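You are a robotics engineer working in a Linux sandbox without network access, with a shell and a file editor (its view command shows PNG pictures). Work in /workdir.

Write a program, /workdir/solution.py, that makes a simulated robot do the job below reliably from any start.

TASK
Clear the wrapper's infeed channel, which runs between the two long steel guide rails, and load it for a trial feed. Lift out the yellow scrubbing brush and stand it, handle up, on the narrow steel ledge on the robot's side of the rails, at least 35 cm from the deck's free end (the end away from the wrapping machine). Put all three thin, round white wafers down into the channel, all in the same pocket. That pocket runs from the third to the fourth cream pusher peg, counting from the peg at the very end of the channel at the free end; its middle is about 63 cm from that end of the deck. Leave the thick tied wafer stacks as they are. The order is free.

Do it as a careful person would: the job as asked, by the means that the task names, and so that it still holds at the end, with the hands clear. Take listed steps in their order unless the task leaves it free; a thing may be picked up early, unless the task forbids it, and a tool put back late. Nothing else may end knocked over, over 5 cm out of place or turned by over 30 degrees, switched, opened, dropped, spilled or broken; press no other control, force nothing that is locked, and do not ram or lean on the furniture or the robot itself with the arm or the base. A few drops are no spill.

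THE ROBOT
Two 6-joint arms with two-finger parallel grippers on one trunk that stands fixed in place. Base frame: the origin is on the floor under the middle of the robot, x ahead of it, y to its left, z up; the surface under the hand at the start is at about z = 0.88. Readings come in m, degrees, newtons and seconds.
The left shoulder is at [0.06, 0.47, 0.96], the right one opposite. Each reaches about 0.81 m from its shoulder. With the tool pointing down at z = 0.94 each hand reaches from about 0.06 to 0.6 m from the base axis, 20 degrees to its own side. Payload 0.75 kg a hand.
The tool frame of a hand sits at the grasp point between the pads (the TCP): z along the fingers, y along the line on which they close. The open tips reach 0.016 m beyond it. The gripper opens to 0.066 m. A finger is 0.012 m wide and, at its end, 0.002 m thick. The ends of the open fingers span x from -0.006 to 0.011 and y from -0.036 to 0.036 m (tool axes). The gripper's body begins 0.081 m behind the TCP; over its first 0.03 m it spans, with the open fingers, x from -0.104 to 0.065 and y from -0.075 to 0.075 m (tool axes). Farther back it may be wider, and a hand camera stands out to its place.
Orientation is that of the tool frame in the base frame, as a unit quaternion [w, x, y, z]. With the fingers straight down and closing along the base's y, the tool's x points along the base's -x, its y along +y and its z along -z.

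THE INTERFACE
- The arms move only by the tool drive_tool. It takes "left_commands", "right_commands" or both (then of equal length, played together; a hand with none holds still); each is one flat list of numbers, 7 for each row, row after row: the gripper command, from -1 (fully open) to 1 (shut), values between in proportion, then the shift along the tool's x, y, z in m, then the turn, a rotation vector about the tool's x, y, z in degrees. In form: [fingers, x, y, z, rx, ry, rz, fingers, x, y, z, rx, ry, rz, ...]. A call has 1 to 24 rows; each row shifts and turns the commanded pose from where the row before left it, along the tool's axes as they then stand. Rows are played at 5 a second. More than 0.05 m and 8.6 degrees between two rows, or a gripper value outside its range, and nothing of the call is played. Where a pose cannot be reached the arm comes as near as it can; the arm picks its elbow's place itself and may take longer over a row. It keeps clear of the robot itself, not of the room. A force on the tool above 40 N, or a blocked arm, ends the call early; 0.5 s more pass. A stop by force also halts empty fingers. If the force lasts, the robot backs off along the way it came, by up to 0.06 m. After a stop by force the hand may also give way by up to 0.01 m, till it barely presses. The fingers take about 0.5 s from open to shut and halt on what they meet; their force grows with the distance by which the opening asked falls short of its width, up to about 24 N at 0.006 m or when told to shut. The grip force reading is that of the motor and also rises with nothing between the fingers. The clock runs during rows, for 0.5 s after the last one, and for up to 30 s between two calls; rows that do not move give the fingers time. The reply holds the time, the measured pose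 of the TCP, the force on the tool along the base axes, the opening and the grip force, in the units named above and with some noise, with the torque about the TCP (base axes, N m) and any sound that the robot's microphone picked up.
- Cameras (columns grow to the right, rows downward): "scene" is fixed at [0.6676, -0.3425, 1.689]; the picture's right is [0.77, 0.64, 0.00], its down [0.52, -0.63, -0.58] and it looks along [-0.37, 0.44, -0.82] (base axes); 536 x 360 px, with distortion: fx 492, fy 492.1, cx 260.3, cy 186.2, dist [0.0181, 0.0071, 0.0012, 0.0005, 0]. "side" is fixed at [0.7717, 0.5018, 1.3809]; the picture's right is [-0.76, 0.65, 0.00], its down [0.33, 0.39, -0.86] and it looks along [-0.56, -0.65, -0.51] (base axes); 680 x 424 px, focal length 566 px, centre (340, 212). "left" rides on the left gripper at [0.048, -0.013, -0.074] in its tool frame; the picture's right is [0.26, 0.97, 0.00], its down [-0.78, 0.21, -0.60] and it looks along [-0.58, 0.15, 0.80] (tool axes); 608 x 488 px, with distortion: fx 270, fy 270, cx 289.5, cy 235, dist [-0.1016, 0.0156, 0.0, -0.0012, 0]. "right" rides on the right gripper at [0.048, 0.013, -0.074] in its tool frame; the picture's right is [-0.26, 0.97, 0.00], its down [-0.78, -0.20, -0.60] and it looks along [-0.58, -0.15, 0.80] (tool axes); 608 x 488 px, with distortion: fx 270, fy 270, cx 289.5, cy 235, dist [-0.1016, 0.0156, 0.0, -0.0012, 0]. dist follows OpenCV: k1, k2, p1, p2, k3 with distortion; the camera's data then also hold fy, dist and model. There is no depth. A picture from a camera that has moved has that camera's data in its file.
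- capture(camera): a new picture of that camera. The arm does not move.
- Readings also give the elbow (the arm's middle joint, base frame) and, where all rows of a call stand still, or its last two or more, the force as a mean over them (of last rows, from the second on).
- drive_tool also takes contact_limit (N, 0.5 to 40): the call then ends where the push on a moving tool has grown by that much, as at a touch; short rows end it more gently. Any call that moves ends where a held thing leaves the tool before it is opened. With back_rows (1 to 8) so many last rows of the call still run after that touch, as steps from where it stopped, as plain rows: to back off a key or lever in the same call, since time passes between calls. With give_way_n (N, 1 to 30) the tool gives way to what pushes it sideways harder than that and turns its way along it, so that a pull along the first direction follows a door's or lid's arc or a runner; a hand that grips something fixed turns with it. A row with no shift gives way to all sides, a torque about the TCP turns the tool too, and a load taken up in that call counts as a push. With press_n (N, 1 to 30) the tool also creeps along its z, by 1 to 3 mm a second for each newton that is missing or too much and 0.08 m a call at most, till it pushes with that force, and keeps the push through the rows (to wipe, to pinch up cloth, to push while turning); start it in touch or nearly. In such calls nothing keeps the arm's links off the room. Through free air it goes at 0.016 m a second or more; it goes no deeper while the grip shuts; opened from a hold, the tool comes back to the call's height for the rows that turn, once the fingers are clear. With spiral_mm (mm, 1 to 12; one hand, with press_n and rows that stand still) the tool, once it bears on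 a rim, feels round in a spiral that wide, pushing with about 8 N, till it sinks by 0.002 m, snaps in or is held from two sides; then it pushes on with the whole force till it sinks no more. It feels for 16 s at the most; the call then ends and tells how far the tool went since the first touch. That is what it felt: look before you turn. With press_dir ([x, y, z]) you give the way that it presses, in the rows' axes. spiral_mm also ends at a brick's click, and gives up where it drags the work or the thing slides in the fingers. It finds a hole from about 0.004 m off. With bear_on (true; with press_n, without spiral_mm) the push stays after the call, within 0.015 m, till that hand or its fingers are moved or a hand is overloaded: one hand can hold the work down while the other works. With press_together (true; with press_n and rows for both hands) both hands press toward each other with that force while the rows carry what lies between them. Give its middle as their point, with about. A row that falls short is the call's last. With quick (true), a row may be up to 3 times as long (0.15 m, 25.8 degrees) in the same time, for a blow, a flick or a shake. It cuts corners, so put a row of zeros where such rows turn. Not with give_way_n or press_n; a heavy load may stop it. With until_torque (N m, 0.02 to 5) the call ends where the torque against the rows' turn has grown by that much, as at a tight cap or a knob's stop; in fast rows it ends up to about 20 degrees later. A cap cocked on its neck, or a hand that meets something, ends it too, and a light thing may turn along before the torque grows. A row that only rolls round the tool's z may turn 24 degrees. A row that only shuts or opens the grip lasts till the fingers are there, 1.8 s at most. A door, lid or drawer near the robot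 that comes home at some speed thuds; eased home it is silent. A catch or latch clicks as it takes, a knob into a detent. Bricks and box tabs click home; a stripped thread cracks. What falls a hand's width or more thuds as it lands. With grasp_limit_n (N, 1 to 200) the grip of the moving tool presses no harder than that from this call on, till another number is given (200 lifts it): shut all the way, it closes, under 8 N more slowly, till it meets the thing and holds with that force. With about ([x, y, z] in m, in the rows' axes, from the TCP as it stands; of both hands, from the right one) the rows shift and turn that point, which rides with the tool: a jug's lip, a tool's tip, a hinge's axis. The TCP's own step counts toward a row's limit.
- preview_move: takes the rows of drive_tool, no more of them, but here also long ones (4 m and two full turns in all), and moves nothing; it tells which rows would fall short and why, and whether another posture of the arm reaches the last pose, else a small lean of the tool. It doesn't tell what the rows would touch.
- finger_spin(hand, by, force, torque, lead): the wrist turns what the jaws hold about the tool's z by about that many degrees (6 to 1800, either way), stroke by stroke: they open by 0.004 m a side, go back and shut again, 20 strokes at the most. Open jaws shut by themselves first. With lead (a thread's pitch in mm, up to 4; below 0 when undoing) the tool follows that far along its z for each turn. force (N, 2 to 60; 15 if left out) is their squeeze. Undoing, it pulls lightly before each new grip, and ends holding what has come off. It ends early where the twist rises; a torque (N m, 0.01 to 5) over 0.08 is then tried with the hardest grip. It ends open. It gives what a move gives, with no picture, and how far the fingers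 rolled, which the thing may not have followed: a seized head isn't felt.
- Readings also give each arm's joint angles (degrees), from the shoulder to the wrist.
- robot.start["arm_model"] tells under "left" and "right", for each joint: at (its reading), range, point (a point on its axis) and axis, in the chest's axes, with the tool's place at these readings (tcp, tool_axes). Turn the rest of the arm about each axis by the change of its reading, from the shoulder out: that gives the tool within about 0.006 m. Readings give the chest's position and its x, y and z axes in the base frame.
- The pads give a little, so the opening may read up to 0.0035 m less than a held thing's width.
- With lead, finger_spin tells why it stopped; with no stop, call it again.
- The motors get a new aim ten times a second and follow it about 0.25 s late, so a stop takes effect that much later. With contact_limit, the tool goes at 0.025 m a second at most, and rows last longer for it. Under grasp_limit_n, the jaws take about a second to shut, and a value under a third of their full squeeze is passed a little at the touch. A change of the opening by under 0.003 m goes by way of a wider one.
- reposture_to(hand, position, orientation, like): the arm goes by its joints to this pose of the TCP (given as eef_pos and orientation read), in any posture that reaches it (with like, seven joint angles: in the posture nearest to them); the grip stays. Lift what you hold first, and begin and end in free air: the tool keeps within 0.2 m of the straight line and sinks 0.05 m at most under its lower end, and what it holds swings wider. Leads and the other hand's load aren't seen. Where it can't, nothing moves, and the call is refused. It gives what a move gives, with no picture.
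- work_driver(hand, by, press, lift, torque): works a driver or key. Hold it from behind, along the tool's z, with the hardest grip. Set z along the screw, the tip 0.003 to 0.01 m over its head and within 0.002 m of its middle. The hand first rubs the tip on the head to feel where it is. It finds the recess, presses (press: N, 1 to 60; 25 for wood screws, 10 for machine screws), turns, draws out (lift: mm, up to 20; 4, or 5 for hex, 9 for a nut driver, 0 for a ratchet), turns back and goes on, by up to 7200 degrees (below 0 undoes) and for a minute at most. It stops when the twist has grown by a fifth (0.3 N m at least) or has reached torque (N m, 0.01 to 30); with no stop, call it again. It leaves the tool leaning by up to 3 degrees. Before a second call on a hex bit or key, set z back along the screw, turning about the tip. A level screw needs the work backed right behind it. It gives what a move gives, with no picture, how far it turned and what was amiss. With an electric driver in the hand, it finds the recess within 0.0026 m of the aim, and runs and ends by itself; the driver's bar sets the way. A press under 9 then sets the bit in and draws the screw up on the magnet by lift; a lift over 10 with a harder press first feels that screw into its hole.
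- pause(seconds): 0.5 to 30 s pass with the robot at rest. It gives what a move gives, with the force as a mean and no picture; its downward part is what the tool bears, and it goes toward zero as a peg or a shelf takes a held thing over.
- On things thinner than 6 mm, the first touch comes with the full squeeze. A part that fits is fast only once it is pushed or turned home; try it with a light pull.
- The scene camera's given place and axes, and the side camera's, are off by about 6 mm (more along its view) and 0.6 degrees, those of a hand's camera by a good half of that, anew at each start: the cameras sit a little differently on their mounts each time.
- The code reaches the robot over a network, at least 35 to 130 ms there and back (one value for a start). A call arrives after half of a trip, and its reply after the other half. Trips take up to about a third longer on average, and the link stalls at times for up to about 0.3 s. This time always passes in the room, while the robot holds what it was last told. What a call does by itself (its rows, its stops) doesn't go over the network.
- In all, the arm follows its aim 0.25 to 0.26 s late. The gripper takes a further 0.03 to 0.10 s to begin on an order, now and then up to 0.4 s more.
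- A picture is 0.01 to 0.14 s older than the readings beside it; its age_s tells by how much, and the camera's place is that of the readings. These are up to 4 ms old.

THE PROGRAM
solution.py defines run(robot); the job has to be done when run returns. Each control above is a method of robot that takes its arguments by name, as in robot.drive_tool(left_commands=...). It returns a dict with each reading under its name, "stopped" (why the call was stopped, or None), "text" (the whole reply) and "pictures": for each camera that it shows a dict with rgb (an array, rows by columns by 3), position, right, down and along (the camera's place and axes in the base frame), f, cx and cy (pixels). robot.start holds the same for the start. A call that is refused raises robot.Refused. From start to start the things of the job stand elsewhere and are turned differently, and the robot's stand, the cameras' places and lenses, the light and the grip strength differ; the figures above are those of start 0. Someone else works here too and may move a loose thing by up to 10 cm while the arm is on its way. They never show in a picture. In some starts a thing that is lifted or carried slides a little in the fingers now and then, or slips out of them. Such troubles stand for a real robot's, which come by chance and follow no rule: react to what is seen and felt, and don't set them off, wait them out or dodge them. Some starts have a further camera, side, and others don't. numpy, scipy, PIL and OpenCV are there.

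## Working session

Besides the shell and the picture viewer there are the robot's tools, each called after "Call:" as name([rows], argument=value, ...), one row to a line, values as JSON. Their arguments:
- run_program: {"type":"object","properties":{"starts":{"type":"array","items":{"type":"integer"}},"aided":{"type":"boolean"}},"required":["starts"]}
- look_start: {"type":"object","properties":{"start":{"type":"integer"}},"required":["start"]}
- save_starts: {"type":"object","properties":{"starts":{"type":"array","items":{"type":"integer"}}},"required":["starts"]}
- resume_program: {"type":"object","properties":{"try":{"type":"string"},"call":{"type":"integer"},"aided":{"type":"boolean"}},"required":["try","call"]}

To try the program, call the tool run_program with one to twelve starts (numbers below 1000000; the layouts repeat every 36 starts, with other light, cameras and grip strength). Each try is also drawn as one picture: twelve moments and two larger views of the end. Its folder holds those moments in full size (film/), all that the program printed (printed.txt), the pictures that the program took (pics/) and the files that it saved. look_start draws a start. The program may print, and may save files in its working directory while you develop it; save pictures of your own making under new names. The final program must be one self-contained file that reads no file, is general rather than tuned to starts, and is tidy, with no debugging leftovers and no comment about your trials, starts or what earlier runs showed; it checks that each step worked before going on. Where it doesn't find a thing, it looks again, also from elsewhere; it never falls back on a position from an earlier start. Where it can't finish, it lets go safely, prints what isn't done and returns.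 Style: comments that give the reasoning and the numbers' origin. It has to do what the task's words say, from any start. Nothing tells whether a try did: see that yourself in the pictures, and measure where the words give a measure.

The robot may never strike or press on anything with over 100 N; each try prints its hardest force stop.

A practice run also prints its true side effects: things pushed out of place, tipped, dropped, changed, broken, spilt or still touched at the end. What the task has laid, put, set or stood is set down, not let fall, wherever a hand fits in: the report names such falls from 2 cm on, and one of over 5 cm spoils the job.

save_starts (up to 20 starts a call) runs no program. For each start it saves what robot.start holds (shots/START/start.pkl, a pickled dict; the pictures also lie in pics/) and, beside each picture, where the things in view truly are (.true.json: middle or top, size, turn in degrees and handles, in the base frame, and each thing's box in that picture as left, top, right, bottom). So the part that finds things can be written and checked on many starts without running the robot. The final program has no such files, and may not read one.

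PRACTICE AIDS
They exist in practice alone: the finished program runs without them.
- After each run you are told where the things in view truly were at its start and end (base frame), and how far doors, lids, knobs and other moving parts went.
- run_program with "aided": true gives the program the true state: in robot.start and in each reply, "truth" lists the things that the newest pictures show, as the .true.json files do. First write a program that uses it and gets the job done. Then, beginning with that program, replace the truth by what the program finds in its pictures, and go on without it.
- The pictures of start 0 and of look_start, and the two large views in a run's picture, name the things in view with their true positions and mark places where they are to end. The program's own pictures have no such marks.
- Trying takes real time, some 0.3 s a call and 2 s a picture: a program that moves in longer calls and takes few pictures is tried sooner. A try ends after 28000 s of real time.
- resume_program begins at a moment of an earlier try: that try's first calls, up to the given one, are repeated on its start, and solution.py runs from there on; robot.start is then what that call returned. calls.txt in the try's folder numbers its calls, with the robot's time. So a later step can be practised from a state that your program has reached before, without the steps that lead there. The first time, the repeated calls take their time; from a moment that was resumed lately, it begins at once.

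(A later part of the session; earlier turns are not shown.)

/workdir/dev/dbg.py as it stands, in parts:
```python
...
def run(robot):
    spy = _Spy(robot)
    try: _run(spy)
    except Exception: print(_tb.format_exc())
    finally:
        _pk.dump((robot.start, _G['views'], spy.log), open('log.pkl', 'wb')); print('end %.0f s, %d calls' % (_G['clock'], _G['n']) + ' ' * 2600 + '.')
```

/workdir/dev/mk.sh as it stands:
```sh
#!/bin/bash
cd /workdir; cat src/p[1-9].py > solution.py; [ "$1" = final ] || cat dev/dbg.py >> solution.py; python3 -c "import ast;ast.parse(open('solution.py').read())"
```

Call:
run_program(starts=[1001,2002,3003,4004,5005,6006,7007,8008,9009,10010], aided=false)

```text
start 1001: the program ran to its end; ended at 528 s after 305 calls; force stops 5, the hardest at 52 N; side effects: none; picture: runs/023_start1001/film.png
truly, at the start (base frame, m): scrubbing brush middle [0.552, -0.187, 0.922], turned 99.0 degrees; rear ledge top [0.355, 0.12, 0.88], turned 90.0 degrees; single sago wafer middle [0.369, 0.009, 0.882], turned 163.0 degrees; tail feed pocket top [0.55, -0.173, 0.88], turned 90.0 degrees; single sago wafer middle [0.391, -0.311, 0.882], turned 122.0 degrees; single sago wafer middle [0.333, -0.437, 0.882], turned -118.0 degrees; medium tied wafer stack middle [0.35, 0.5, 0.917], turned 90.0 degrees; long tied wafer stack middle [0.35, 0.65, 0.917], turned 90.0 degrees; long tied wafer stack middle [0.55, 0.417, 0.916], turned 90.0 degrees; chain pusher middle [0.55, 0.365, 0.882], slid to -0.0 (shut -0.104, open 0.004); chain pusher middle [0.55, 0.58, 0.882], slid to -0.0 (shut -0.104, open 0.004); chain pusher middle [0.55, -0.28, 0.882], slid to -0.0 (shut -0.104, open 0.004); short tied wafer stack middle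 [0.55, 0.68, 0.916], turned 90.0 degrees; fanned tied wafer stack middle [0.55, 0.204, 0.916], turned 90.0 degrees; chain pusher middle [0.55, -0.495, 0.882], slid to -0.0 (shut -0.104, open 0.004)
truly, at the end (base frame, m): scrubbing brush middle [0.375, 0.055, 0.922], turned 95.0 degrees; rear ledge top [0.355, 0.12, 0.88], turned 90.0 degrees; single sago wafer middle [0.547, -0.128, 0.887], turned -115.0 degrees; tail feed pocket top [0.55, -0.173, 0.88], turned 90.0 degrees; single sago wafer middle [0.549, -0.136, 0.882], turned -156.0 degrees; single sago wafer middle [0.35, -0.441, 0.882], turned -119.0 degrees; medium tied wafer stack middle [0.35, 0.5, 0.917], turned 90.0 degrees; long tied wafer stack middle [0.35, 0.65, 0.917], turned 90.0 degrees; long tied wafer stack middle [0.55, 0.417, 0.916], turned 90.0 degrees; chain pusher middle [0.55, -0.495, 0.882], slid to -0.0 (shut -0.104, open 0.004); chain pusher middle [0.55, 0.365, 0.882], slid to -0.0 (shut -0.104, open 0.004); short tied wafer stack middle [0.55, 0.68, 0.916], turned 90.0 degrees; chain pusher middle [0.55, -0.28, 0.882], slid to -0.0 (shut -0.104, open 0.004)
truly, parts that move: chain pusher slides from -104 (shut) to 4 (open) mm: -0 at the start, -0 to -0 on the way, -0 at the end; sliding guide rail slides from 0 (shut) to 30 (open) mm: 0 at the start, 0 to 0 on the way, 0 at the end; tail clamp knob turns from 0 (shut) to 180 (open) degrees: 0 at the start, 0 to 0 on the way, 0 at the end; chain pusher slides from -95 (shut) to 13 (open) mm: -0 at the start, -0 to -0 on the way, -0 at the end; chain carrier slides from -363 (shut) to 1749 (open) mm: 0 at the start, 0 to 0 on the way, 0 at the end; chain pusher slides from -4 (shut) to 104 (open) mm: -0 at the start, -0 to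 -0 on the way, -0 at the end; chain carrier slides from -675 (shut) to 1438 (open) mm: 0 at the start, 0 to 0 on the way, 0 at the end; chain carrier slides from -793 (shut) to 1320 (open) mm: 0 at the start, 0 to 0 on the way, 0 at the end
Setback: the right arm stopped in row 5 (right hand): the force on the tool passed its limit at 41 N (the readings are from after the stop); the commanded pose is now the measured one
Setback: a wafer is not where it was
Setback: a wafer has been moved
Setback: no wafer has a free way to the edge
Setback: no wafer has a free way to the edge
Setback: no wafer has a free way to the edge
Setback: no wafer has a free way to the edge
Setback: the right arm stopped in row 5 (right hand): the force on the tool passed its limit at 52 N (the readings are from after the stop); the commanded pose is now the measured one
Setback: a wafer is not where it was
Setback: the right arm stopped in row 5 (right hand): the force on the tool passed its limit at 51 N (the readings are from after the stop); the commanded pose is now the measured one
Setback: a wafer is not where it was
Setback: the right arm stopped in row 5 (right hand): the force on the tool passed its limit at 51 N (the readings are from after the stop); the commanded pose is now the measured one
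Setback: a wafer is not where it was
Setback: the right arm stopped in row 5 (right hand): the force on the tool passed its limit at 51 N (the readings are from after the stop); the commanded pose is now the measured one
Setback: a wafer is not where it was
Not done: the pocket lacks 1 of the three wafers.

start 2002: the program ran to its end; ended at 480 s after 285 calls; force stops 0; side effects: none; picture: runs/023_start2002/film.png
truly, at the start (base frame, m): scrubbing brush middle [0.55, 0.022, 0.922], turned 90.0 degrees; rear ledge top [0.355, 0.32, 0.88], turned 90.0 degrees; single sago wafer middle [0.389, -0.052, 0.882], turned 58.0 degrees; single sago wafer middle [0.34, -0.166, 0.882], turned -14.0 degrees; single sago wafer middle [0.309, -0.263, 0.882], turned -179.0 degrees; medium tied wafer stack middle [0.35, 0.7, 0.917], turned 90.0 degrees; long tied wafer stack middle [0.35, 0.85, 0.917], turned 90.0 degrees; long tied wafer stack middle [0.55, 0.617, 0.916], turned 90.0 degrees; chain pusher middle [0.55, 0.78, 0.882], slid to -0.0 (shut -0.104, open 0.004); short tied wafer stack middle [0.55, 0.88, 0.916], turned 90.0 degrees; chain pusher middle [0.55, -0.295, 0.882], slid to -0.0 (shut -0.104, open 0.004); chain pusher middle [0.55, -0.08, 0.882], slid to -0.0 (shut -0.104, open 0.004); fanned tied wafer stack middle [0.55, 0.404, 0.916], turned 90.0 degrees; long tied wafer stack middle [0.74, 0.62, 0.917], turned 98.0 degrees; long tied wafer stack middle [0.73, 0.79, 0.917], turned 76.0 degrees; chain pusher middle [0.55, 0.35, 0.882], slid to -0.0 (shut -0.104, open 0.004)
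truly, at the end (base frame, m): scrubbing brush middle [0.385, 0.293, 0.922], turned 89.0 degrees; rear ledge top [0.355, 0.32, 0.88], turned 90.0 degrees; single sago wafer middle [0.548, -0.012, 0.882], turned -23.0 degrees; tail feed pocket top [0.55, 0.027, 0.88], turned 90.0 degrees; single sago wafer middle [0.548, -0.014, 0.887], turned -92.0 degrees; single sago wafer middle [0.552, -0.006, 0.891], turned 101.0 degrees; fanned tied wafer stack middle [0.55, 0.404, 0.916], turned 90.0 degrees; medium tied wafer stack middle [0.35, 0.7, 0.917], turned 90.0 degrees; long tied wafer stack middle [0.55, 0.617, 0.916], turned 90.0 degrees; chain pusher middle [0.55, -0.509, 0.873], slid to -0.0 (shut -0.095, open 0.013); chain pusher middle [0.55, 0.35, 0.882], slid to -0.0 (shut -0.104, open 0.004); sliding guide rail middle [0.623, 0.387, 0.903], slid to 0.0 (shut 0.0, open 0.03); chain pusher middle [0.55, -0.295, 0.882], slid to -0.0 (shut -0.104, open 0.004)
truly, parts that move: chain pusher slides from -104 (shut) to 4 (open) mm: -0 at the start, -0 to -0 on the way, -0 at the end; sliding guide rail slides from 0 (shut) to 30 (open) mm: 0 at the start, 0 to 0 on the way, 0 at the end; chain pusher slides from -95 (shut) to 13 (open) mm: -0 at the start, -0 to -0 on the way, -0 at the end; tail clamp knob turns from 0 (shut) to 180 (open) degrees: 0 at the start, 0 to 0 on the way, 0 at the end; chain carrier slides from -363 (shut) to 1749 (open) mm: 0 at the start, 0 to 0 on the way, 0 at the end; chain carrier slides from -793 (shut) to 1320 (open) mm: 0 at the start, 0 to 0 on the way, 0 at the end; chain carrier slides from -890 (shut) to 1223 (open) mm: 0 at the start, 0 to 0 on the way, 0 at the end; chain carrier slides from -675 (shut) to 1438 (open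) mm: 0 at the start, 0 to 0 on the way, 0 at the end
Done.

start 3003: the program ran to its end; ended at 449 s after 252 calls; force stops 0; side effects: none; picture: runs/023_start3003/film.png
truly, at the start (base frame, m): scrubbing brush middle [0.55, 0.122, 0.922], turned 90.0 degrees; rear ledge top [0.355, 0.42, 0.88], turned 90.0 degrees; single sago wafer middle [0.338, 0.096, 0.882], turned 168.0 degrees; single sago wafer middle [0.39, -0.028, 0.882], turned 30.0 degrees; single sago wafer middle [0.371, -0.211, 0.882], turned -150.0 degrees; chain pusher middle [0.55, 0.235, 0.882], slid to -0.0 (shut -0.104, open 0.004); chain pusher middle [0.55, -0.195, 0.882], slid to -0.0 (shut -0.104, open 0.004); chain pusher middle [0.55, 0.02, 0.882], slid to -0.0 (shut -0.104, open 0.004); chain carrier middle [0.546, 0.138, 0.794], slid to 0.0 (shut -0.578, open 1.534); chain carrier middle [0.546, 0.235, 0.794], slid to 0.0 (shut -0.675, open 1.438); chain carrier middle [0.546, -0.077, 0.794], slid to 0.0 (shut -0.363, open 1.749); chain carrier middle [0.546, -0.195, 0.794], slid to 0.0 (shut -0.244, open 1.868); chain carrier middle [0.546, 0.02, 0.794], slid to 0.0 (shut -0.46, open 1.653); chain pusher middle [0.55, 0.45, 0.882], slid to -0.0 (shut -0.104, open 0.004); chain carrier middle [0.546, 0.353, 0.794], slid to 0.0 (shut -0.793, open 1.32); fanned tied wafer stack middle [0.55, 0.504, 0.916], turned 90.0 degrees
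truly, at the end (base frame, m): scrubbing brush middle [0.391, 0.397, 0.922], turned 90.0 degrees; rear ledge top [0.355, 0.42, 0.88], turned 90.0 degrees; single sago wafer middle [0.547, 0.093, 0.882], turned 87.0 degrees; tail feed pocket top [0.55, 0.127, 0.88], turned 90.0 degrees; single sago wafer middle [0.548, 0.09, 0.887], turned -54.0 degrees; single sago wafer middle [0.549, 0.094, 0.891], turned 126.0 degrees; fanned tied wafer stack middle [0.55, 0.504, 0.916], turned 90.0 degrees; wafer crumb middle [0.452, 0.262, 0.926], turned 95.0 degrees; chain pusher middle [0.55, 0.45, 0.882], slid to -0.0 (shut -0.104, open 0.004); chain pusher middle [0.55, -0.409, 0.873], slid to -0.0 (shut -0.095, open 0.013); sliding guide rail middle [0.623, 0.487, 0.903], slid to 0.0 (shut 0.0, open 0.03); chain pusher middle [0.55, 0.665, 0.882], slid to -0.0 (shut -0.104, open 0.004); long tied wafer stack middle [0.55, 0.717, 0.916], turned 90.0 degrees
truly, parts that move: chain pusher slides from -104 (shut) to 4 (open) mm: -0 at the start, -0 to -0 on the way, -0 at the end; chain carrier slides from -578 (shut) to 1534 (open) mm: 0 at the start, 0 to 0 on the way, 0 at the end; chain carrier slides from -675 (shut) to 1438 (open) mm: 0 at the start, 0 to 0 on the way, 0 at the end; chain carrier slides from -363 (shut) to 1749 (open) mm: 0 at the start, 0 to 0 on the way, 0 at the end; chain carrier slides from -244 (shut) to 1868 (open) mm: 0 at the start, 0 to 0 on the way, 0 at the end; chain carrier slides from -460 (shut) to 1653 (open) mm: 0 at the start, 0 to 0 on the way, 0 at the end; chain carrier slides from -793 (shut) to 1320 (open) mm: 0 at the start, 0 to 0 on the way, 0 at the end; sliding guide rail slides from 0 (shut) to 30 (open) mm: 0 at the start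, 0 to 0 on the way, 0 at the end
Done.

start 4004: the program ran to its end; ended at 418 s after 264 calls; force stops 0; side effects: none; picture: runs/023_start4004/film.png
truly, at the start (base frame, m): scrubbing brush middle [0.55, -0.078, 0.922], turned 90.0 degrees; rear ledge top [0.355, 0.22, 0.88], turned 90.0 degrees; single sago wafer middle [0.34, 0.154, 0.882], turned -144.0 degrees; tail feed pocket top [0.55, -0.073, 0.88], turned 90.0 degrees; single sago wafer middle [0.375, -0.045, 0.882], turned -28.0 degrees; single sago wafer middle [0.375, -0.175, 0.882], turned -69.0 degrees; chain pusher middle [0.55, 0.035, 0.882], slid to -0.0 (shut -0.104, open 0.004); chain pusher middle [0.55, -0.608, 0.873], slid to -0.0 (shut -0.095, open 0.013); chain pusher middle [0.55, 0.25, 0.882], slid to -0.0 (shut -0.104, open 0.004); fanned tied wafer stack middle [0.55, 0.304, 0.916], turned 90.0 degrees; chain carrier middle [0.545, 0.035, 0.794], slid to 0.0 (shut -0.675, open 1.438); chain carrier middle [0.545, 0.154, 0.794], slid to 0.0 (shut -0.793, open 1.32); sliding guide rail middle [0.623, 0.288, 0.903], slid to 0.0 (shut 0.0, open 0.03)
truly, at the end (base frame, m): scrubbing brush middle [0.387, -0.244, 0.922], turned 92.0 degrees; rear ledge top [0.355, 0.22, 0.88], turned 90.0 degrees; single sago wafer middle [0.548, -0.037, 0.891], turned -64.0 degrees; tail feed pocket top [0.55, -0.073, 0.88], turned 90.0 degrees; single sago wafer middle [0.553, -0.032, 0.887], turned 54.0 degrees; single sago wafer middle [0.55, -0.036, 0.882], turned 15.0 degrees; medium tied wafer stack middle [0.35, 0.6, 0.917], turned 90.0 degrees; long tied wafer stack middle [0.55, 0.517, 0.916], turned 90.0 degrees; chain pusher middle [0.55, 0.465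, 0.882], slid to -0.0 (shut -0.104, open 0.004); fanned tied wafer stack middle [0.55, 0.304, 0.916], turned 90.0 degrees; chain pusher middle [0.55, -0.395, 0.882], slid to -0.0 (shut -0.104, open 0.004); long tied wafer stack middle [0.35, 0.75, 0.917], turned 90.0 degrees; chain pusher middle [0.55, -0.608, 0.873], slid to -0.0 (shut -0.095, open 0.013)
truly, parts that move: chain pusher slides from -104 (shut) to 4 (open) mm: -0 at the start, -0 to -0 on the way, -0 at the end; chain pusher slides from -95 (shut) to 13 (open) mm: -0 at the start, -0 to -0 on the way, -0 at the end; chain carrier slides from -675 (shut) to 1438 (open) mm: 0 at the start, 0 to 0 on the way, 0 at the end; chain carrier slides from -793 (shut) to 1320 (open) mm: 0 at the start, 0 to 0 on the way, 0 at the end; sliding guide rail slides from 0 (shut) to 30 (open) mm: 0 at the start, 0 to 0 on the way, 0 at the end; chain carrier slides from -363 (shut) to 1749 (open) mm: 0 at the start, 0 to 0 on the way, 0 at the end; tail clamp knob turns from 0 (shut) to 180 (open) degrees: 0 at the start, 0 to 0 on the way, 0 at the end; chain carrier slides from -460 (shut) to 1653 (open) mm: 0 at the start, 0 to 0 on the way, 0 at the end
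Done.

start 5005: the program ran to its end; ended at 403 s after 237 calls; force stops 0; side effects: none; picture: runs/023_start5005/film.png
truly, at the start (base frame, m): scrubbing brush middle [0.6, 0.072, 0.922], turned 90.0 degrees; rear ledge top [0.405, 0.37, 0.88], turned 90.0 degrees; single sago wafer middle [0.397, 0.223, 0.882], turned -77.0 degrees; tail feed pocket top [0.6, 0.077, 0.88], turned 90.0 degrees; single sago wafer middle [0.407, 0.009, 0.882], turned -118.0 degrees; single sago wafer middle [0.364, -0.153, 0.882], turned 24.0 degrees; chain pusher middle [0.6, 0.185, 0.882], slid to -0.0 (shut -0.104, open 0.004); chain pusher middle [0.6, -0.03, 0.882], slid to -0.0 (shut -0.104, open 0.004); chain pusher middle [0.6, -0.245, 0.882], slid to -0.0 (shut -0.104, open 0.004); chain pusher middle [0.6, 0.4, 0.882], slid to -0.0 (shut -0.104, open 0.004); fanned tied wafer stack middle [0.6, 0.454, 0.916], turned 90.0 degrees
truly, at the end (base frame, m): scrubbing brush middle [0.431, 0.367, 0.922], turned 87.0 degrees; rear ledge top [0.405, 0.37, 0.88], turned 90.0 degrees; single sago wafer middle [0.596, 0.041, 0.882], turned -157.0 degrees; tail feed pocket top [0.6, 0.077, 0.88], turned 90.0 degrees; single sago wafer middle [0.598, 0.038, 0.887], turned 160.0 degrees; single sago wafer middle [0.597, 0.038, 0.891], turned -57.0 degrees; fanned tied wafer stack middle [0.6, 0.454, 0.916], turned 90.0 degrees; medium tied wafer stack middle [0.4, 0.75, 0.917], turned 90.0 degrees; wafer crumb middle [0.502, 0.212, 0.926], turned 95.0 degrees; chain pusher middle [0.6, -0.459, 0.873], slid to -0.0 (shut -0.095, open 0.013); chain pusher middle [0.6, 0.4, 0.882], slid to -0.0 (shut -0.104, open 0.004)
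truly, parts that move: chain pusher slides from -104 (shut) to 4 (open) mm: -0 at the start, -0 to -0 on the way, -0 at the end; sliding guide rail slides from 0 (shut) to 30 (open) mm: 0 at the start, 0 to 0 on the way, 0 at the end; chain pusher slides from -95 (shut) to 13 (open) mm: -0 at the start, -0 to -0 on the way, -0 at the end; tail clamp knob turns from 0 (shut) to 180 (open) degrees: 0 at the start, 0 to 0 on the way, 0 at the end; chain carrier slides from -363 (shut) to 1749 (open) mm: 0 at the start, 0 to 0 on the way, 0 at the end; chain carrier slides from -460 (shut) to 1653 (open) mm: 0 at the start, 0 to 0 on the way, 0 at the end; chain pusher slides from -4 (shut) to 104 (open) mm: -0 at the start, -0 to -0 on the way, -0 at the end; chain carrier slides from -244 (shut) to 1868 (open) mm: 0 at the start, 0 to 0 on the way, 0 at the end
Done.

start 6006: the program ran to its end; ended at 496 s after 293 calls; force stops 0; side effects: none; picture: runs/023_start6006/film.png
truly, at the start (base frame, m): scrubbing brush middle [0.55, 0.022, 0.922], turned 90.0 degrees; rear ledge top [0.355, 0.32, 0.88], turned 90.0 degrees; single sago wafer middle [0.311, 0.081, 0.882], turned 15.0 degrees; tail feed pocket top [0.55, 0.027, 0.88], turned 90.0 degrees; single sago wafer middle [0.389, -0.076, 0.882], turned 141.0 degrees; single sago wafer middle [0.392, -0.218, 0.882], turned -128.0 degrees; chain pusher middle [0.55, -0.08, 0.882], slid to -0.0 (shut -0.104, open 0.004); chain pusher middle [0.55, 0.135, 0.882], slid to -0.0 (shut -0.104, open 0.004); chain pusher middle [0.55, -0.295, 0.882], slid to -0.0 (shut -0.104, open 0.004); chain carrier middle [0.546, -0.08, 0.794], slid to 0.0 (shut -0.46, open 1.653); chain carrier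 middle [0.546, 0.038, 0.794], slid to 0.0 (shut -0.578, open 1.534); chain carrier middle [0.546, -0.177, 0.794], slid to 0.0 (shut -0.363, open 1.749); chain pusher middle [0.55, 0.038, 0.782], slid to -0.0 (shut -0.004, open 0.104); chain pusher middle [0.55, 0.35, 0.882], slid to -0.0 (shut -0.104, open 0.004)
truly, at the end (base frame, m): scrubbing brush middle [0.388, 0.3, 0.922], turned 90.0 degrees; rear ledge top [0.355, 0.32, 0.88], turned 90.0 degrees; single sago wafer middle [0.547, -0.005, 0.882], turned -65.0 degrees; tail feed pocket top [0.55, 0.027, 0.88], turned 90.0 degrees; single sago wafer middle [0.553, -0.008, 0.887], turned 61.0 degrees; single sago wafer middle [0.551, -0.009, 0.891], turned 156.0 degrees; fanned tied wafer stack middle [0.55, 0.404, 0.916], turned 90.0 degrees; medium tied wafer stack middle [0.35, 0.7, 0.917], turned 90.0 degrees; long tied wafer stack middle [0.55, 0.617, 0.916], turned 90.0 degrees; chain pusher middle [0.55, -0.509, 0.873], slid to -0.0 (shut -0.095, open 0.013); chain pusher middle [0.55, 0.565, 0.882], slid to -0.0 (shut -0.104, open 0.004); chain pusher middle [0.55, 0.35, 0.882], slid to -0.0 (shut -0.104, open 0.004); sliding guide rail middle [0.623, 0.387, 0.903], slid to 0.0 (shut 0.0, open 0.03); chain pusher middle [0.55, -0.295, 0.882], slid to -0.0 (shut -0.104, open 0.004); wafer crumb middle [0.452, 0.162, 0.926], turned 95.0 degrees
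truly, parts that move: chain pusher slides from -104 (shut) to 4 (open) mm: -0 at the start, -0 to -0 on the way, -0 at the end; chain carrier slides from -460 (shut) to 1653 (open) mm: 0 at the start, 0 to 0 on the way, 0 at the end; chain carrier slides from -578 (shut) to 1534 (open) mm: 0 at the start, 0 to 0 on the way, 0 at the end; chain carrier slides from -363 (shut) to 1749 (open) mm: 0 at the start, 0 to 0 on the way, 0 at the end; chain pusher slides from -4 (shut) to 104 (open) mm: -0 at the start, -0 to -0 on the way, -0 at the end; sliding guide rail slides from 0 (shut) to 30 (open) mm: 0 at the start, 0 to 0 on the way, 0 at the end; chain pusher slides from -95 (shut) to 13 (open) mm: -0 at the start, -0 to -0 on the way, -0 at the end; chain carrier slides from -890 (shut) to 1223 (open) mm: 0 at the start, 0 to 0 on the way, 0 at the end
Done.

start 7007: the program ran to its end; ended at 400 s after 254 calls; force stops 0; side effects: none; picture: runs/023_start7007/film.png
truly, at the start (base frame, m): scrubbing brush middle [0.6, 0.172, 0.922], turned 90.0 degrees; rear ledge top [0.405, 0.47, 0.88], turned 90.0 degrees; single sago wafer middle [0.412, 0.185, 0.882], turned -28.0 degrees; tail feed pocket top [0.6, 0.177, 0.88], turned 90.0 degrees; single sago wafer middle [0.385, 0.071, 0.882], turned -98.0 degrees; single sago wafer middle [0.375, -0.032, 0.882], turned 88.0 degrees; chain pusher middle [0.6, -0.145, 0.882], slid to -0.0 (shut -0.104, open 0.004); chain pusher middle [0.6, 0.07, 0.882], slid to -0.0 (shut -0.104, open 0.004); chain pusher middle [0.6, 0.285, 0.882], slid to -0.0 (shut -0.104, open 0.004)
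truly, at the end (base frame, m): scrubbing brush middle [0.431, 0.444, 0.922], turned 89.0 degrees; rear ledge top [0.405, 0.47, 0.88], turned 90.0 degrees; single sago wafer middle [0.598, 0.133, 0.882], turned -110.0 degrees; tail feed pocket top [0.6, 0.177, 0.88], turned 90.0 degrees; single sago wafer middle [0.6, 0.129, 0.887], turned -179.0 degrees; single sago wafer middle [0.599, 0.135, 0.891], turned 2.0 degrees; fanned tied wafer stack middle [0.6, 0.554, 0.916], turned 90.0 degrees; chain pusher middle [0.6, 0.5, 0.882], slid to -0.0 (shut -0.104, open 0.004)
truly, parts that move: chain pusher slides from -104 (shut) to 4 (open) mm: -0 at the start, -0 to -0 on the way, -0 at the end; chain pusher slides from -95 (shut) to 13 (open) mm: -0 at the start, -0 to -0 on the way, -0 at the end; sliding guide rail slides from 0 (shut) to 30 (open) mm: 0 at the start, 0 to 0 on the way, 0 at the end; tail clamp knob turns from 0 (shut) to 180 (open) degrees: 0 at the start, 0 to 0 on the way, 0 at the end; chain carrier slides from -675 (shut) to 1438 (open) mm: 0 at the start, 0 to 0 on the way, 0 at the end; chain carrier slides from -793 (shut) to 1320 (open) mm: 0 at the start, 0 to 0 on the way, 0 at the end; chain pusher slides from -4 (shut) to 104 (open) mm: -0 at the start, -0 to -0 on the way, -0 at the end; chain carrier slides from -363 (shut) to 1749 (open) mm: 0 at the start, 0 to 0 on the way, 0 at the end
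Done.

start 8008: the program ran to its end; ended at 434 s after 269 calls; force stops 0; side effects: none; picture: runs/023_start8008/film.png
truly, at the start (base frame, m): scrubbing brush middle [0.55, -0.078, 0.922], turned 90.0 degrees; rear ledge top [0.355, 0.22, 0.88], turned 90.0 degrees; single sago wafer middle [0.313, 0.142, 0.882], turned 174.0 degrees; tail feed pocket top [0.55, -0.073, 0.88], turned 90.0 degrees; single sago wafer middle [0.354, 0.029, 0.882], turned 148.0 degrees; single sago wafer middle [0.374, -0.188, 0.882], turned -8.0 degrees; chain pusher middle [0.55, 0.035, 0.882], slid to -0.0 (shut -0.104, open 0.004); chain pusher middle [0.55, -0.609, 0.873], slid to -0.0 (shut -0.095, open 0.013); chain pusher middle [0.55, 0.25, 0.882], slid to -0.0 (shut -0.104, open 0.004); fanned tied wafer stack middle [0.55, 0.304, 0.916], turned 90.0 degrees; chain pusher middle [0.55, -0.18, 0.882], slid to -0.0 (shut -0.104, open 0.004)
truly, at the end (base frame, m): scrubbing brush middle [0.386, -0.246, 0.922], turned 89.0 degrees; rear ledge top [0.355, 0.22, 0.88], turned 90.0 degrees; single sago wafer middle [0.548, -0.033, 0.891], turned -106.0 degrees; tail feed pocket top [0.55, -0.073, 0.88], turned 90.0 degrees; single sago wafer middle [0.549, -0.025, 0.887], turned -131.0 degrees; single sago wafer middle [0.547, -0.036, 0.882], turned 74.0 degrees; medium tied wafer stack middle [0.35, 0.6, 0.917], turned 90.0 degrees; long tied wafer stack middle [0.55, 0.517, 0.916], turned 90.0 degrees; chain pusher middle [0.55, 0.465, 0.882], slid to -0.0 (shut -0.104, open 0.004); chain pusher middle [0.55, -0.395, 0.882], slid to -0.0 (shut -0.104, open 0.004); fanned tied wafer stack middle [0.55, 0.304, 0.916], turned 90.0 degrees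; long tied wafer stack middle [0.35, 0.75, 0.917], turned 90.0 degrees; chain pusher middle [0.55, -0.609, 0.873], slid to -0.0 (shut -0.095, open 0.013)
truly, parts that move: chain pusher slides from -104 (shut) to 4 (open) mm: -0 at the start, -0 to -0 on the way, -0 at the end; chain pusher slides from -95 (shut) to 13 (open) mm: -0 at the start, -0 to -0 on the way, -0 at the end; sliding guide rail slides from 0 (shut) to 30 (open) mm: 0 at the start, 0 to 0 on the way, 0 at the end; tail clamp knob turns from 0 (shut) to 180 (open) degrees: 0 at the start, 0 to 0 on the way, 0 at the end; chain carrier slides from -244 (shut) to 1868 (open) mm: 0 at the start, 0 to 0 on the way, 0 at the end; chain carrier slides from -148 (shut) to 1965 (open) mm: 0 at the start, 0 to 0 on the way, 0 at the end; chain carrier slides from -363 (shut) to 1749 (open) mm: 0 at the start, 0 to 0 on the way, 0 at the end; chain carrier slides from -31 (shut) to 2082 (open) mm: 0 at the start, 0 to 0 on the way, 0 at the end
Done.

start 9009: the program ran to its end; ended at 466 s after 277 calls; force stops 0; side effects: none; picture: runs/023_start9009/film.png
truly, at the start (base frame, m): scrubbing brush middle [0.65, 0.222, 0.922], turned 90.0 degrees; rear ledge top [0.455, 0.52, 0.88], turned 90.0 degrees; single sago wafer middle [0.425, 0.142, 0.882], turned -180.0 degrees; tail feed pocket top [0.65, 0.227, 0.88], turned 90.0 degrees; single sago wafer middle [0.471, -0.003, 0.882], turned 96.0 degrees; single sago wafer middle [0.485, -0.113, 0.882], turned -87.0 degrees; medium tied wafer stack middle [0.45, 0.9, 0.917], turned 90.0 degrees; chain pusher middle [0.65, -0.095, 0.882], slid to -0.0 (shut -0.104, open 0.004)
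truly, at the end (base frame, m): scrubbing brush middle [0.482, 0.497, 0.922], turned 88.0 degrees; rear ledge top [0.455, 0.52, 0.88], turned 90.0 degrees; single sago wafer middle [0.647, 0.177, 0.882], turned 106.0 degrees; tail feed pocket top [0.65, 0.227, 0.88], turned 90.0 degrees; single sago wafer middle [0.648, 0.189, 0.887], turned 17.0 degrees; single sago wafer middle [0.647, 0.189, 0.891], turned -164.0 degrees
truly, parts that move: chain pusher slides from -104 (shut) to 4 (open) mm: -0 at the start, -0 to -0 on the way, -0 at the end; chain carrier slides from -793 (shut) to 1320 (open) mm: 0 at the start, 0 to 0 on the way, 0 at the end; sliding guide rail slides from 0 (shut) to 30 (open) mm: 0 at the start, 0 to 0 on the way, 0 at the end; chain carrier slides from -675 (shut) to 1438 (open) mm: 0 at the start, 0 to 0 on the way, 0 at the end; chain carrier slides from -578 (shut) to 1534 (open) mm: 0 at the start, 0 to 0 on the way, 0 at the end; chain pusher slides from -4 (shut) to 104 (open) mm: -0 at the start, -0 to -0 on the way, -0 at the end; chain carrier slides from -363 (shut) to 1749 (open) mm: 0 at the start, 0 to 0 on the way, 0 at the end; chain carrier slides from -148 (shut) to 1965 (open) mm: 0 at the start, 0 to 0 on the way, 0 at the end
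Done.

start 10010: the program ran to its end; ended at 429 s after 242 calls; force stops 0; side effects: none; picture: runs/023_start10010/film.png
truly, at the start (base frame, m): scrubbing brush middle [0.55, -0.028, 0.922], turned 90.0 degrees; rear ledge top [0.355, 0.27, 0.88], turned 90.0 degrees; single sago wafer middle [0.392, -0.125, 0.882], turned 101.0 degrees; single sago wafer middle [0.31, -0.243, 0.882], turned -175.0 degrees; single sago wafer middle [0.381, -0.362, 0.882], turned -136.0 degrees; long tied wafer stack middle [0.55, 0.567, 0.916], turned 90.0 degrees; medium tied wafer stack middle [0.35, 0.65, 0.917], turned 90.0 degrees; fanned tied wafer stack middle [0.55, 0.354, 0.916], turned 90.0 degrees; chain pusher middle [0.55, 0.515, 0.882], slid to -0.0 (shut -0.104, open 0.004); chain pusher middle [0.55, 0.3, 0.882], slid to -0.0 (shut -0.104, open 0.004); chain pusher middle [0.55, -0.345, 0.882], slid to -0.0 (shut -0.104, open 0.004); sliding guide rail middle [0.623, 0.337, 0.903], slid to 0.0 (shut 0.0, open 0.03); chain pusher middle [0.55, -0.13, 0.882], slid to -0.0 (shut -0.104, open 0.004); long tied wafer stack middle [0.35, 0.8, 0.917], turned 90.0 degrees; chain carrier middle [0.546, -0.345, 0.794], slid to 0.0 (shut -0.244, open 1.868); wafer crumb middle [0.452, 0.112, 0.926], turned 95.0 degrees
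truly, at the end (base frame, m): scrubbing brush middle [0.388, 0.264, 0.922], turned 90.0 degrees; rear ledge top [0.355, 0.27, 0.88], turned 90.0 degrees; single sago wafer middle [0.551, 0.018, 0.887], turned -180.0 degrees; tail feed pocket top [0.55, -0.023, 0.88], turned 90.0 degrees; single sago wafer middle [0.552, 0.015, 0.882], turned -93.0 degrees; single sago wafer middle [0.55, 0.012, 0.891], turned -56.0 degrees; medium tied wafer stack middle [0.35, 0.65, 0.917], turned 90.0 degrees; long tied wafer stack middle [0.55, 0.567, 0.916], turned 90.0 degrees; fanned tied wafer stack middle [0.55, 0.354, 0.916], turned 90.0 degrees; chain pusher middle [0.55, 0.515, 0.882], slid to -0.0 (shut -0.104, open 0.004); chain pusher middle [0.55, -0.345, 0.882], slid to -0.0 (shut -0.104, open 0.004); chain pusher middle [0.55, -0.559, 0.873], slid to -0.0 (shut -0.095, open 0.013); chain pusher middle [0.55, 0.3, 0.882], slid to -0.0 (shut -0.104, open 0.004); sliding guide rail middle [0.623, 0.337, 0.903], slid to 0.0 (shut 0.0, open 0.03)
truly, parts that move: chain pusher slides from -104 (shut) to 4 (open) mm: -0 at the start, -0 to -0 on the way, -0 at the end; sliding guide rail slides from 0 (shut) to 30 (open) mm: 0 at the start, 0 to 0 on the way, 0 at the end; chain carrier slides from -244 (shut) to 1868 (open) mm: 0 at the start, 0 to 0 on the way, 0 at the end; chain pusher slides from -95 (shut) to 13 (open) mm: -0 at the start, -0 to -0 on the way, -0 at the end; chain carrier slides from -793 (shut) to 1320 (open) mm: 0 at the start, 0 to 0 on the way, 0 at the end; chain carrier slides from -675 (shut) to 1438 (open) mm: 0 at the start, 0 to 0 on the way, 0 at the end; chain carrier slides from -578 (shut) to 1534 (open) mm: 0 at the start, 0 to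 0 on the way, 0 at the end; chain pusher slides from -4 (shut) to 104 (open) mm: -0 at the start, -0 to -0 on the way, -0 at the end
Done.
```

```bash
cd /workdir && cp solution.py /workdir/solution_v2.py && cp -r src src_v2 && ls runs/023_start1001 && ls runs/023_start1001/film && ls runs/023_start1001/pics | tail -5 && head -3 runs/023_start1001/calls.txt | cut -c1-300 && grep -n -i -E "stop|force" runs/023_start1001/calls.txt | cut -c1-260 | head
```

```text
calls.txt
film
film.png
pics
printed.txt
solution.py
00_0s.png
01_24s.png
02_49s.png
03_80s.png
04_105s.png
05_136s.png
06_175s.png
07_220s.png
08_281s.png
09_352s.png
10_440s.png
11_528s.png
341_right.png
344_right.json
344_right.png
346_right.json
346_right.png
1 1.4 s drive_tool
2 3.5 s drive_tool
3 3.6 s capture
```

View /workdir/runs/023_start1001/film.png

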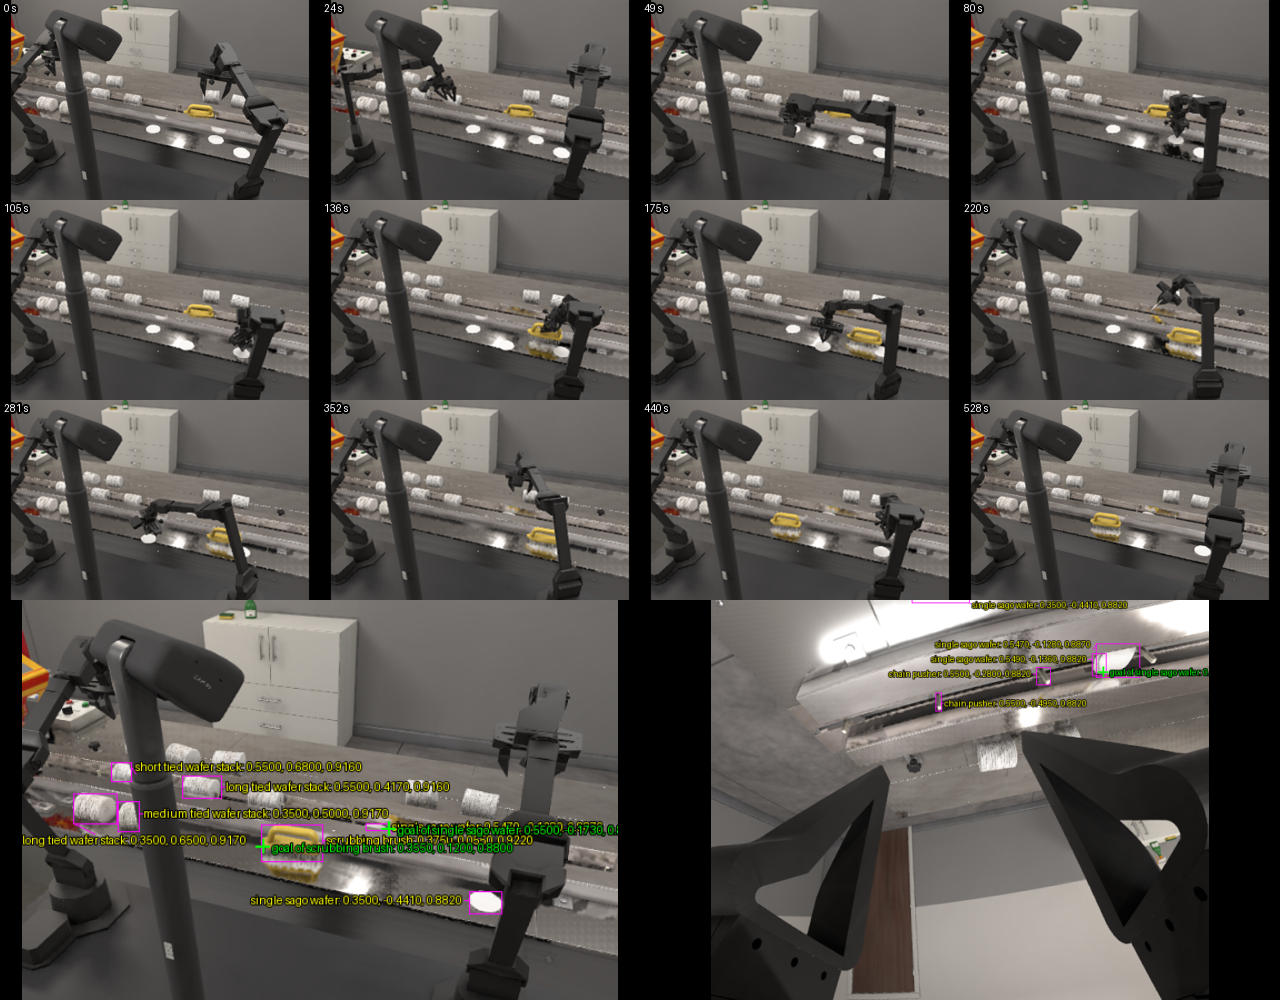

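```bash
cd /workdir && dev/mk.sh && sed -i "s/ + ' ' \* 2600 + '.')/ + ' ' * 2600 + '.')/" dev/dbg.py && cat dev/calls.py
```

```text
import sys; sys.path.insert(0,'/workdir/dev')
from off import *
J,V,log=loadrun(sys.argv[1]); a,b=int(sys.argv[2]),int(sys.argv[3])
for n,k,r in log:
    if a<=n<=b:
        name=[x for x in k if x.endswith('commands')][0].split('_')[0]; arm=J.left if name=='left' else J.right; arm.read(r); p,R=arm.pose()
        tr=[(t['name'][-5:],t['centre'],t.get('tilt'),t.get('yaw')) for t in r.get('truth') or [] if t['name'] in ('scrubbing brush','single sago wafer') and np.linalg.norm(np.array(t['centre'])-p)<0.2]
        print(n,name[0],len(k[name+'_commands'])//7,'p',p.round(3),'z',R[:,2].round(2),'q2 %.0f'%arm.q[2],'w %.4f'%arm.width,'F',r[name+'_contact_force'],*tr,r['text'].split('sound')[-1][:60] if 'sound' in r['text'] else '')
```

Call:
run_program(starts=[1001], aided=true)

```text
start 1001: the program ran to its end; ended at 446 s after 274 calls; force stops 0; side effects: none; picture: runs/024_start1001/film.png
truly, at the start (base frame, m): scrubbing brush middle [0.552, -0.187, 0.922], turned 99.0 degrees; rear ledge top [0.355, 0.12, 0.88], turned 90.0 degrees; single sago wafer middle [0.369, 0.009, 0.882], turned 163.0 degrees; tail feed pocket top [0.55, -0.173, 0.88], turned 90.0 degrees; single sago wafer middle [0.391, -0.311, 0.882], turned 122.0 degrees; single sago wafer middle [0.333, -0.437, 0.882], turned -118.0 degrees; medium tied wafer stack middle [0.35, 0.5, 0.917], turned 90.0 degrees; long tied wafer stack middle [0.35, 0.65, 0.917], turned 90.0 degrees; long tied wafer stack middle [0.55, 0.417, 0.916], turned 90.0 degrees; chain pusher middle [0.55, 0.365, 0.882], slid to -0.0 (shut -0.104, open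 0.004); chain pusher middle [0.55, 0.58, 0.882], slid to -0.0 (shut -0.104, open 0.004); chain pusher middle [0.55, -0.28, 0.882], slid to -0.0 (shut -0.104, open 0.004); short tied wafer stack middle [0.55, 0.68, 0.916], turned 90.0 degrees; fanned tied wafer stack middle [0.55, 0.204, 0.916], turned 90.0 degrees; chain pusher middle [0.55, -0.495, 0.882], slid to -0.0 (shut -0.104, open 0.004)
truly, at the end (base frame, m): scrubbing brush middle [0.375, -0.352, 0.922], turned 93.0 degrees; rear ledge top [0.355, 0.12, 0.88], turned 90.0 degrees; single sago wafer middle [0.55, -0.136, 0.891], turned -112.0 degrees; tail feed pocket top [0.55, -0.173, 0.88], turned 90.0 degrees; single sago wafer middle [0.551, -0.13, 0.887], turned -158.0 degrees; single sago wafer middle [0.549, -0.134, 0.882], turned -32.0 degrees; medium tied wafer stack middle [0.35, 0.5, 0.917], turned 90.0 degrees; long tied wafer stack middle [0.35, 0.65, 0.917], turned 90.0 degrees; long tied wafer stack middle [0.55, 0.417, 0.916], turned 90.0 degrees; chain pusher middle [0.55, -0.495, 0.882], slid to -0.0 (shut -0.104, open 0.004); chain pusher middle [0.55, 0.365, 0.882], slid to -0.0 (shut -0.104, open 0.004); chain pusher middle [0.55, 0.58, 0.882], slid to -0.0 (shut -0.104, open 0.004); short tied wafer stack middle [0.55, 0.68, 0.916], turned 90.0 degrees; chain pusher middle [0.55, -0.28, 0.882], slid to -0.0 (shut -0.104, open 0.004)
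truly, parts that move: chain pusher slides from -104 (shut) to 4 (open) mm: -0 at the start, -0 to -0 on the way, -0 at the end; sliding guide rail slides from 0 (shut) to 30 (open) mm: 0 at the start, 0 to 0 on the way, 0 at the end; tail clamp knob turns from 0 (shut) to 180 (open) degrees: 0 at the start, 0 to 0 on the way, 0 at the end; chain pusher slides from -95 (shut) to 13 (open) mm: -0 at the start, -0 to -0 on the way, -0 at the end; chain carrier slides from -363 (shut) to 1749 (open) mm: 0 at the start, 0 to 0 on the way, 0 at the end; chain carrier slides from -675 (shut) to 1438 (open) mm: 0 at the start, 0 to 0 on the way, 0 at the end; chain pusher slides from -4 (shut) to 104 (open) mm: -0 at the start, -0 to -0 on the way, -0 at the end; chain carrier slides from -793 (shut) to 1320 (open) mm: 0 at the start, 0 to 0 on the way, 0 at the end
                                                                                                                                                                                                                                                                                                                                                                                                                                                                                                                                                                                                                                                                                                                                                                                                                                                                                                                                                                                                                                                                                                                                                                                                                                                                                                                                                                                                                                                                                                                                                                                       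                                                                                                                                                                                                                                                                                                                                                                                                                                                                                                                                                                                                                                                                                                                                                                                                                                                                                                                                                                                                           .
```

```bash
cd /workdir && d=$(ls -d runs/*_start1001 | tail -1); echo $d; grep -v "TRUE" $d/printed.txt | grep -E "cx y0|^left|^right|STOP|Setback|>slide|Done|done|shift|carry" | cut -c1-190 | head -40
```

```text
runs/024_start1001
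cx y0 0.561019406408156 -0.17999999999999977 wafers [[ 0.3454 -0.4422],[0.3843 0.0106]]
left [-0.762  0.336 -0.354  1.61  -1.825  1.221  0.604  0.051 -0.091 -0.179  0.006 -0.001  0.003  0.003  0.002  0.005  0.015]
right [-0.83  -1.161  0.736  1.84  -4.583 -1.571 -0.096  0.147  0.342 -0.044 -0.051  0.001 -0.001 -0.002 -0.002 -0.005  0.004]
  80.3 #50  >carry_brush {32}
  80.3 #50   >slide right [[ 0.3453 -0.443 ],[ 0.311 -0.443],[ 0.311 -0.197],[ 0.311 -0.197]] <(3, 3)> [  1.031   -3.8207 114.718    6.7019  73.7261  -7.248 ]
 104.0 #65   >slide right [[ 0.4035 -0.3149],[ 0.4035 -0.197 ]] <(3, 3)> [ 25.9931   7.0911 100.7271  -5.8428  70.1145  30.1672]
 167.0 #108   >slide right [[ 0.3143 -0.1931],[ 0.297 -0.2  ]] <(3, 3)> [ 42.3505   7.6339 100.702    4.2647  71.065   34.9277]
 190.0 #124   >slide right [[ 0.2982 -0.1984],[ 0.2921 -0.1984]] <(3, 3)> [51.6215 12.5091 94.0388 -9.0071 82.4289 42.1161]
 241.2 #152   >slide right [[ 0.4017 -0.191 ],[ 0.297 -0.18 ]] <(3, 3)> [  45.7392   19.434    83.9161   -7.5418   87.3681 -142.5212]
 275.4 #175   >slide right [[ 0.299  -0.1761],[ 0.2918 -0.1761]] <(3, 3)> [53.4424 15.7995 89.3218 -8.8374 84.0632 43.7132]
 327.1 #203   >slide right [[0.3881 0.0203],[0.297 0.02 ]] <(3, 3)> [  55.6753   34.2464   62.1299    9.2301   71.7342 -112.3738]
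Setback: a wafer has been moved
 333.1 #206   >slide right [[0.3802 0.0075],[0.297 0.   ]] <(3, 3)> [  55.5659   30.8069   67.9593    9.4708   69.409  -112.9985]
 364.7 #227   >slide right [[0.3015 0.0027],[0.2928 0.0027]] <(3, 3)> [60.4498 33.1257 61.8724 -1.2161 82.0491 77.0978]
Done.
```

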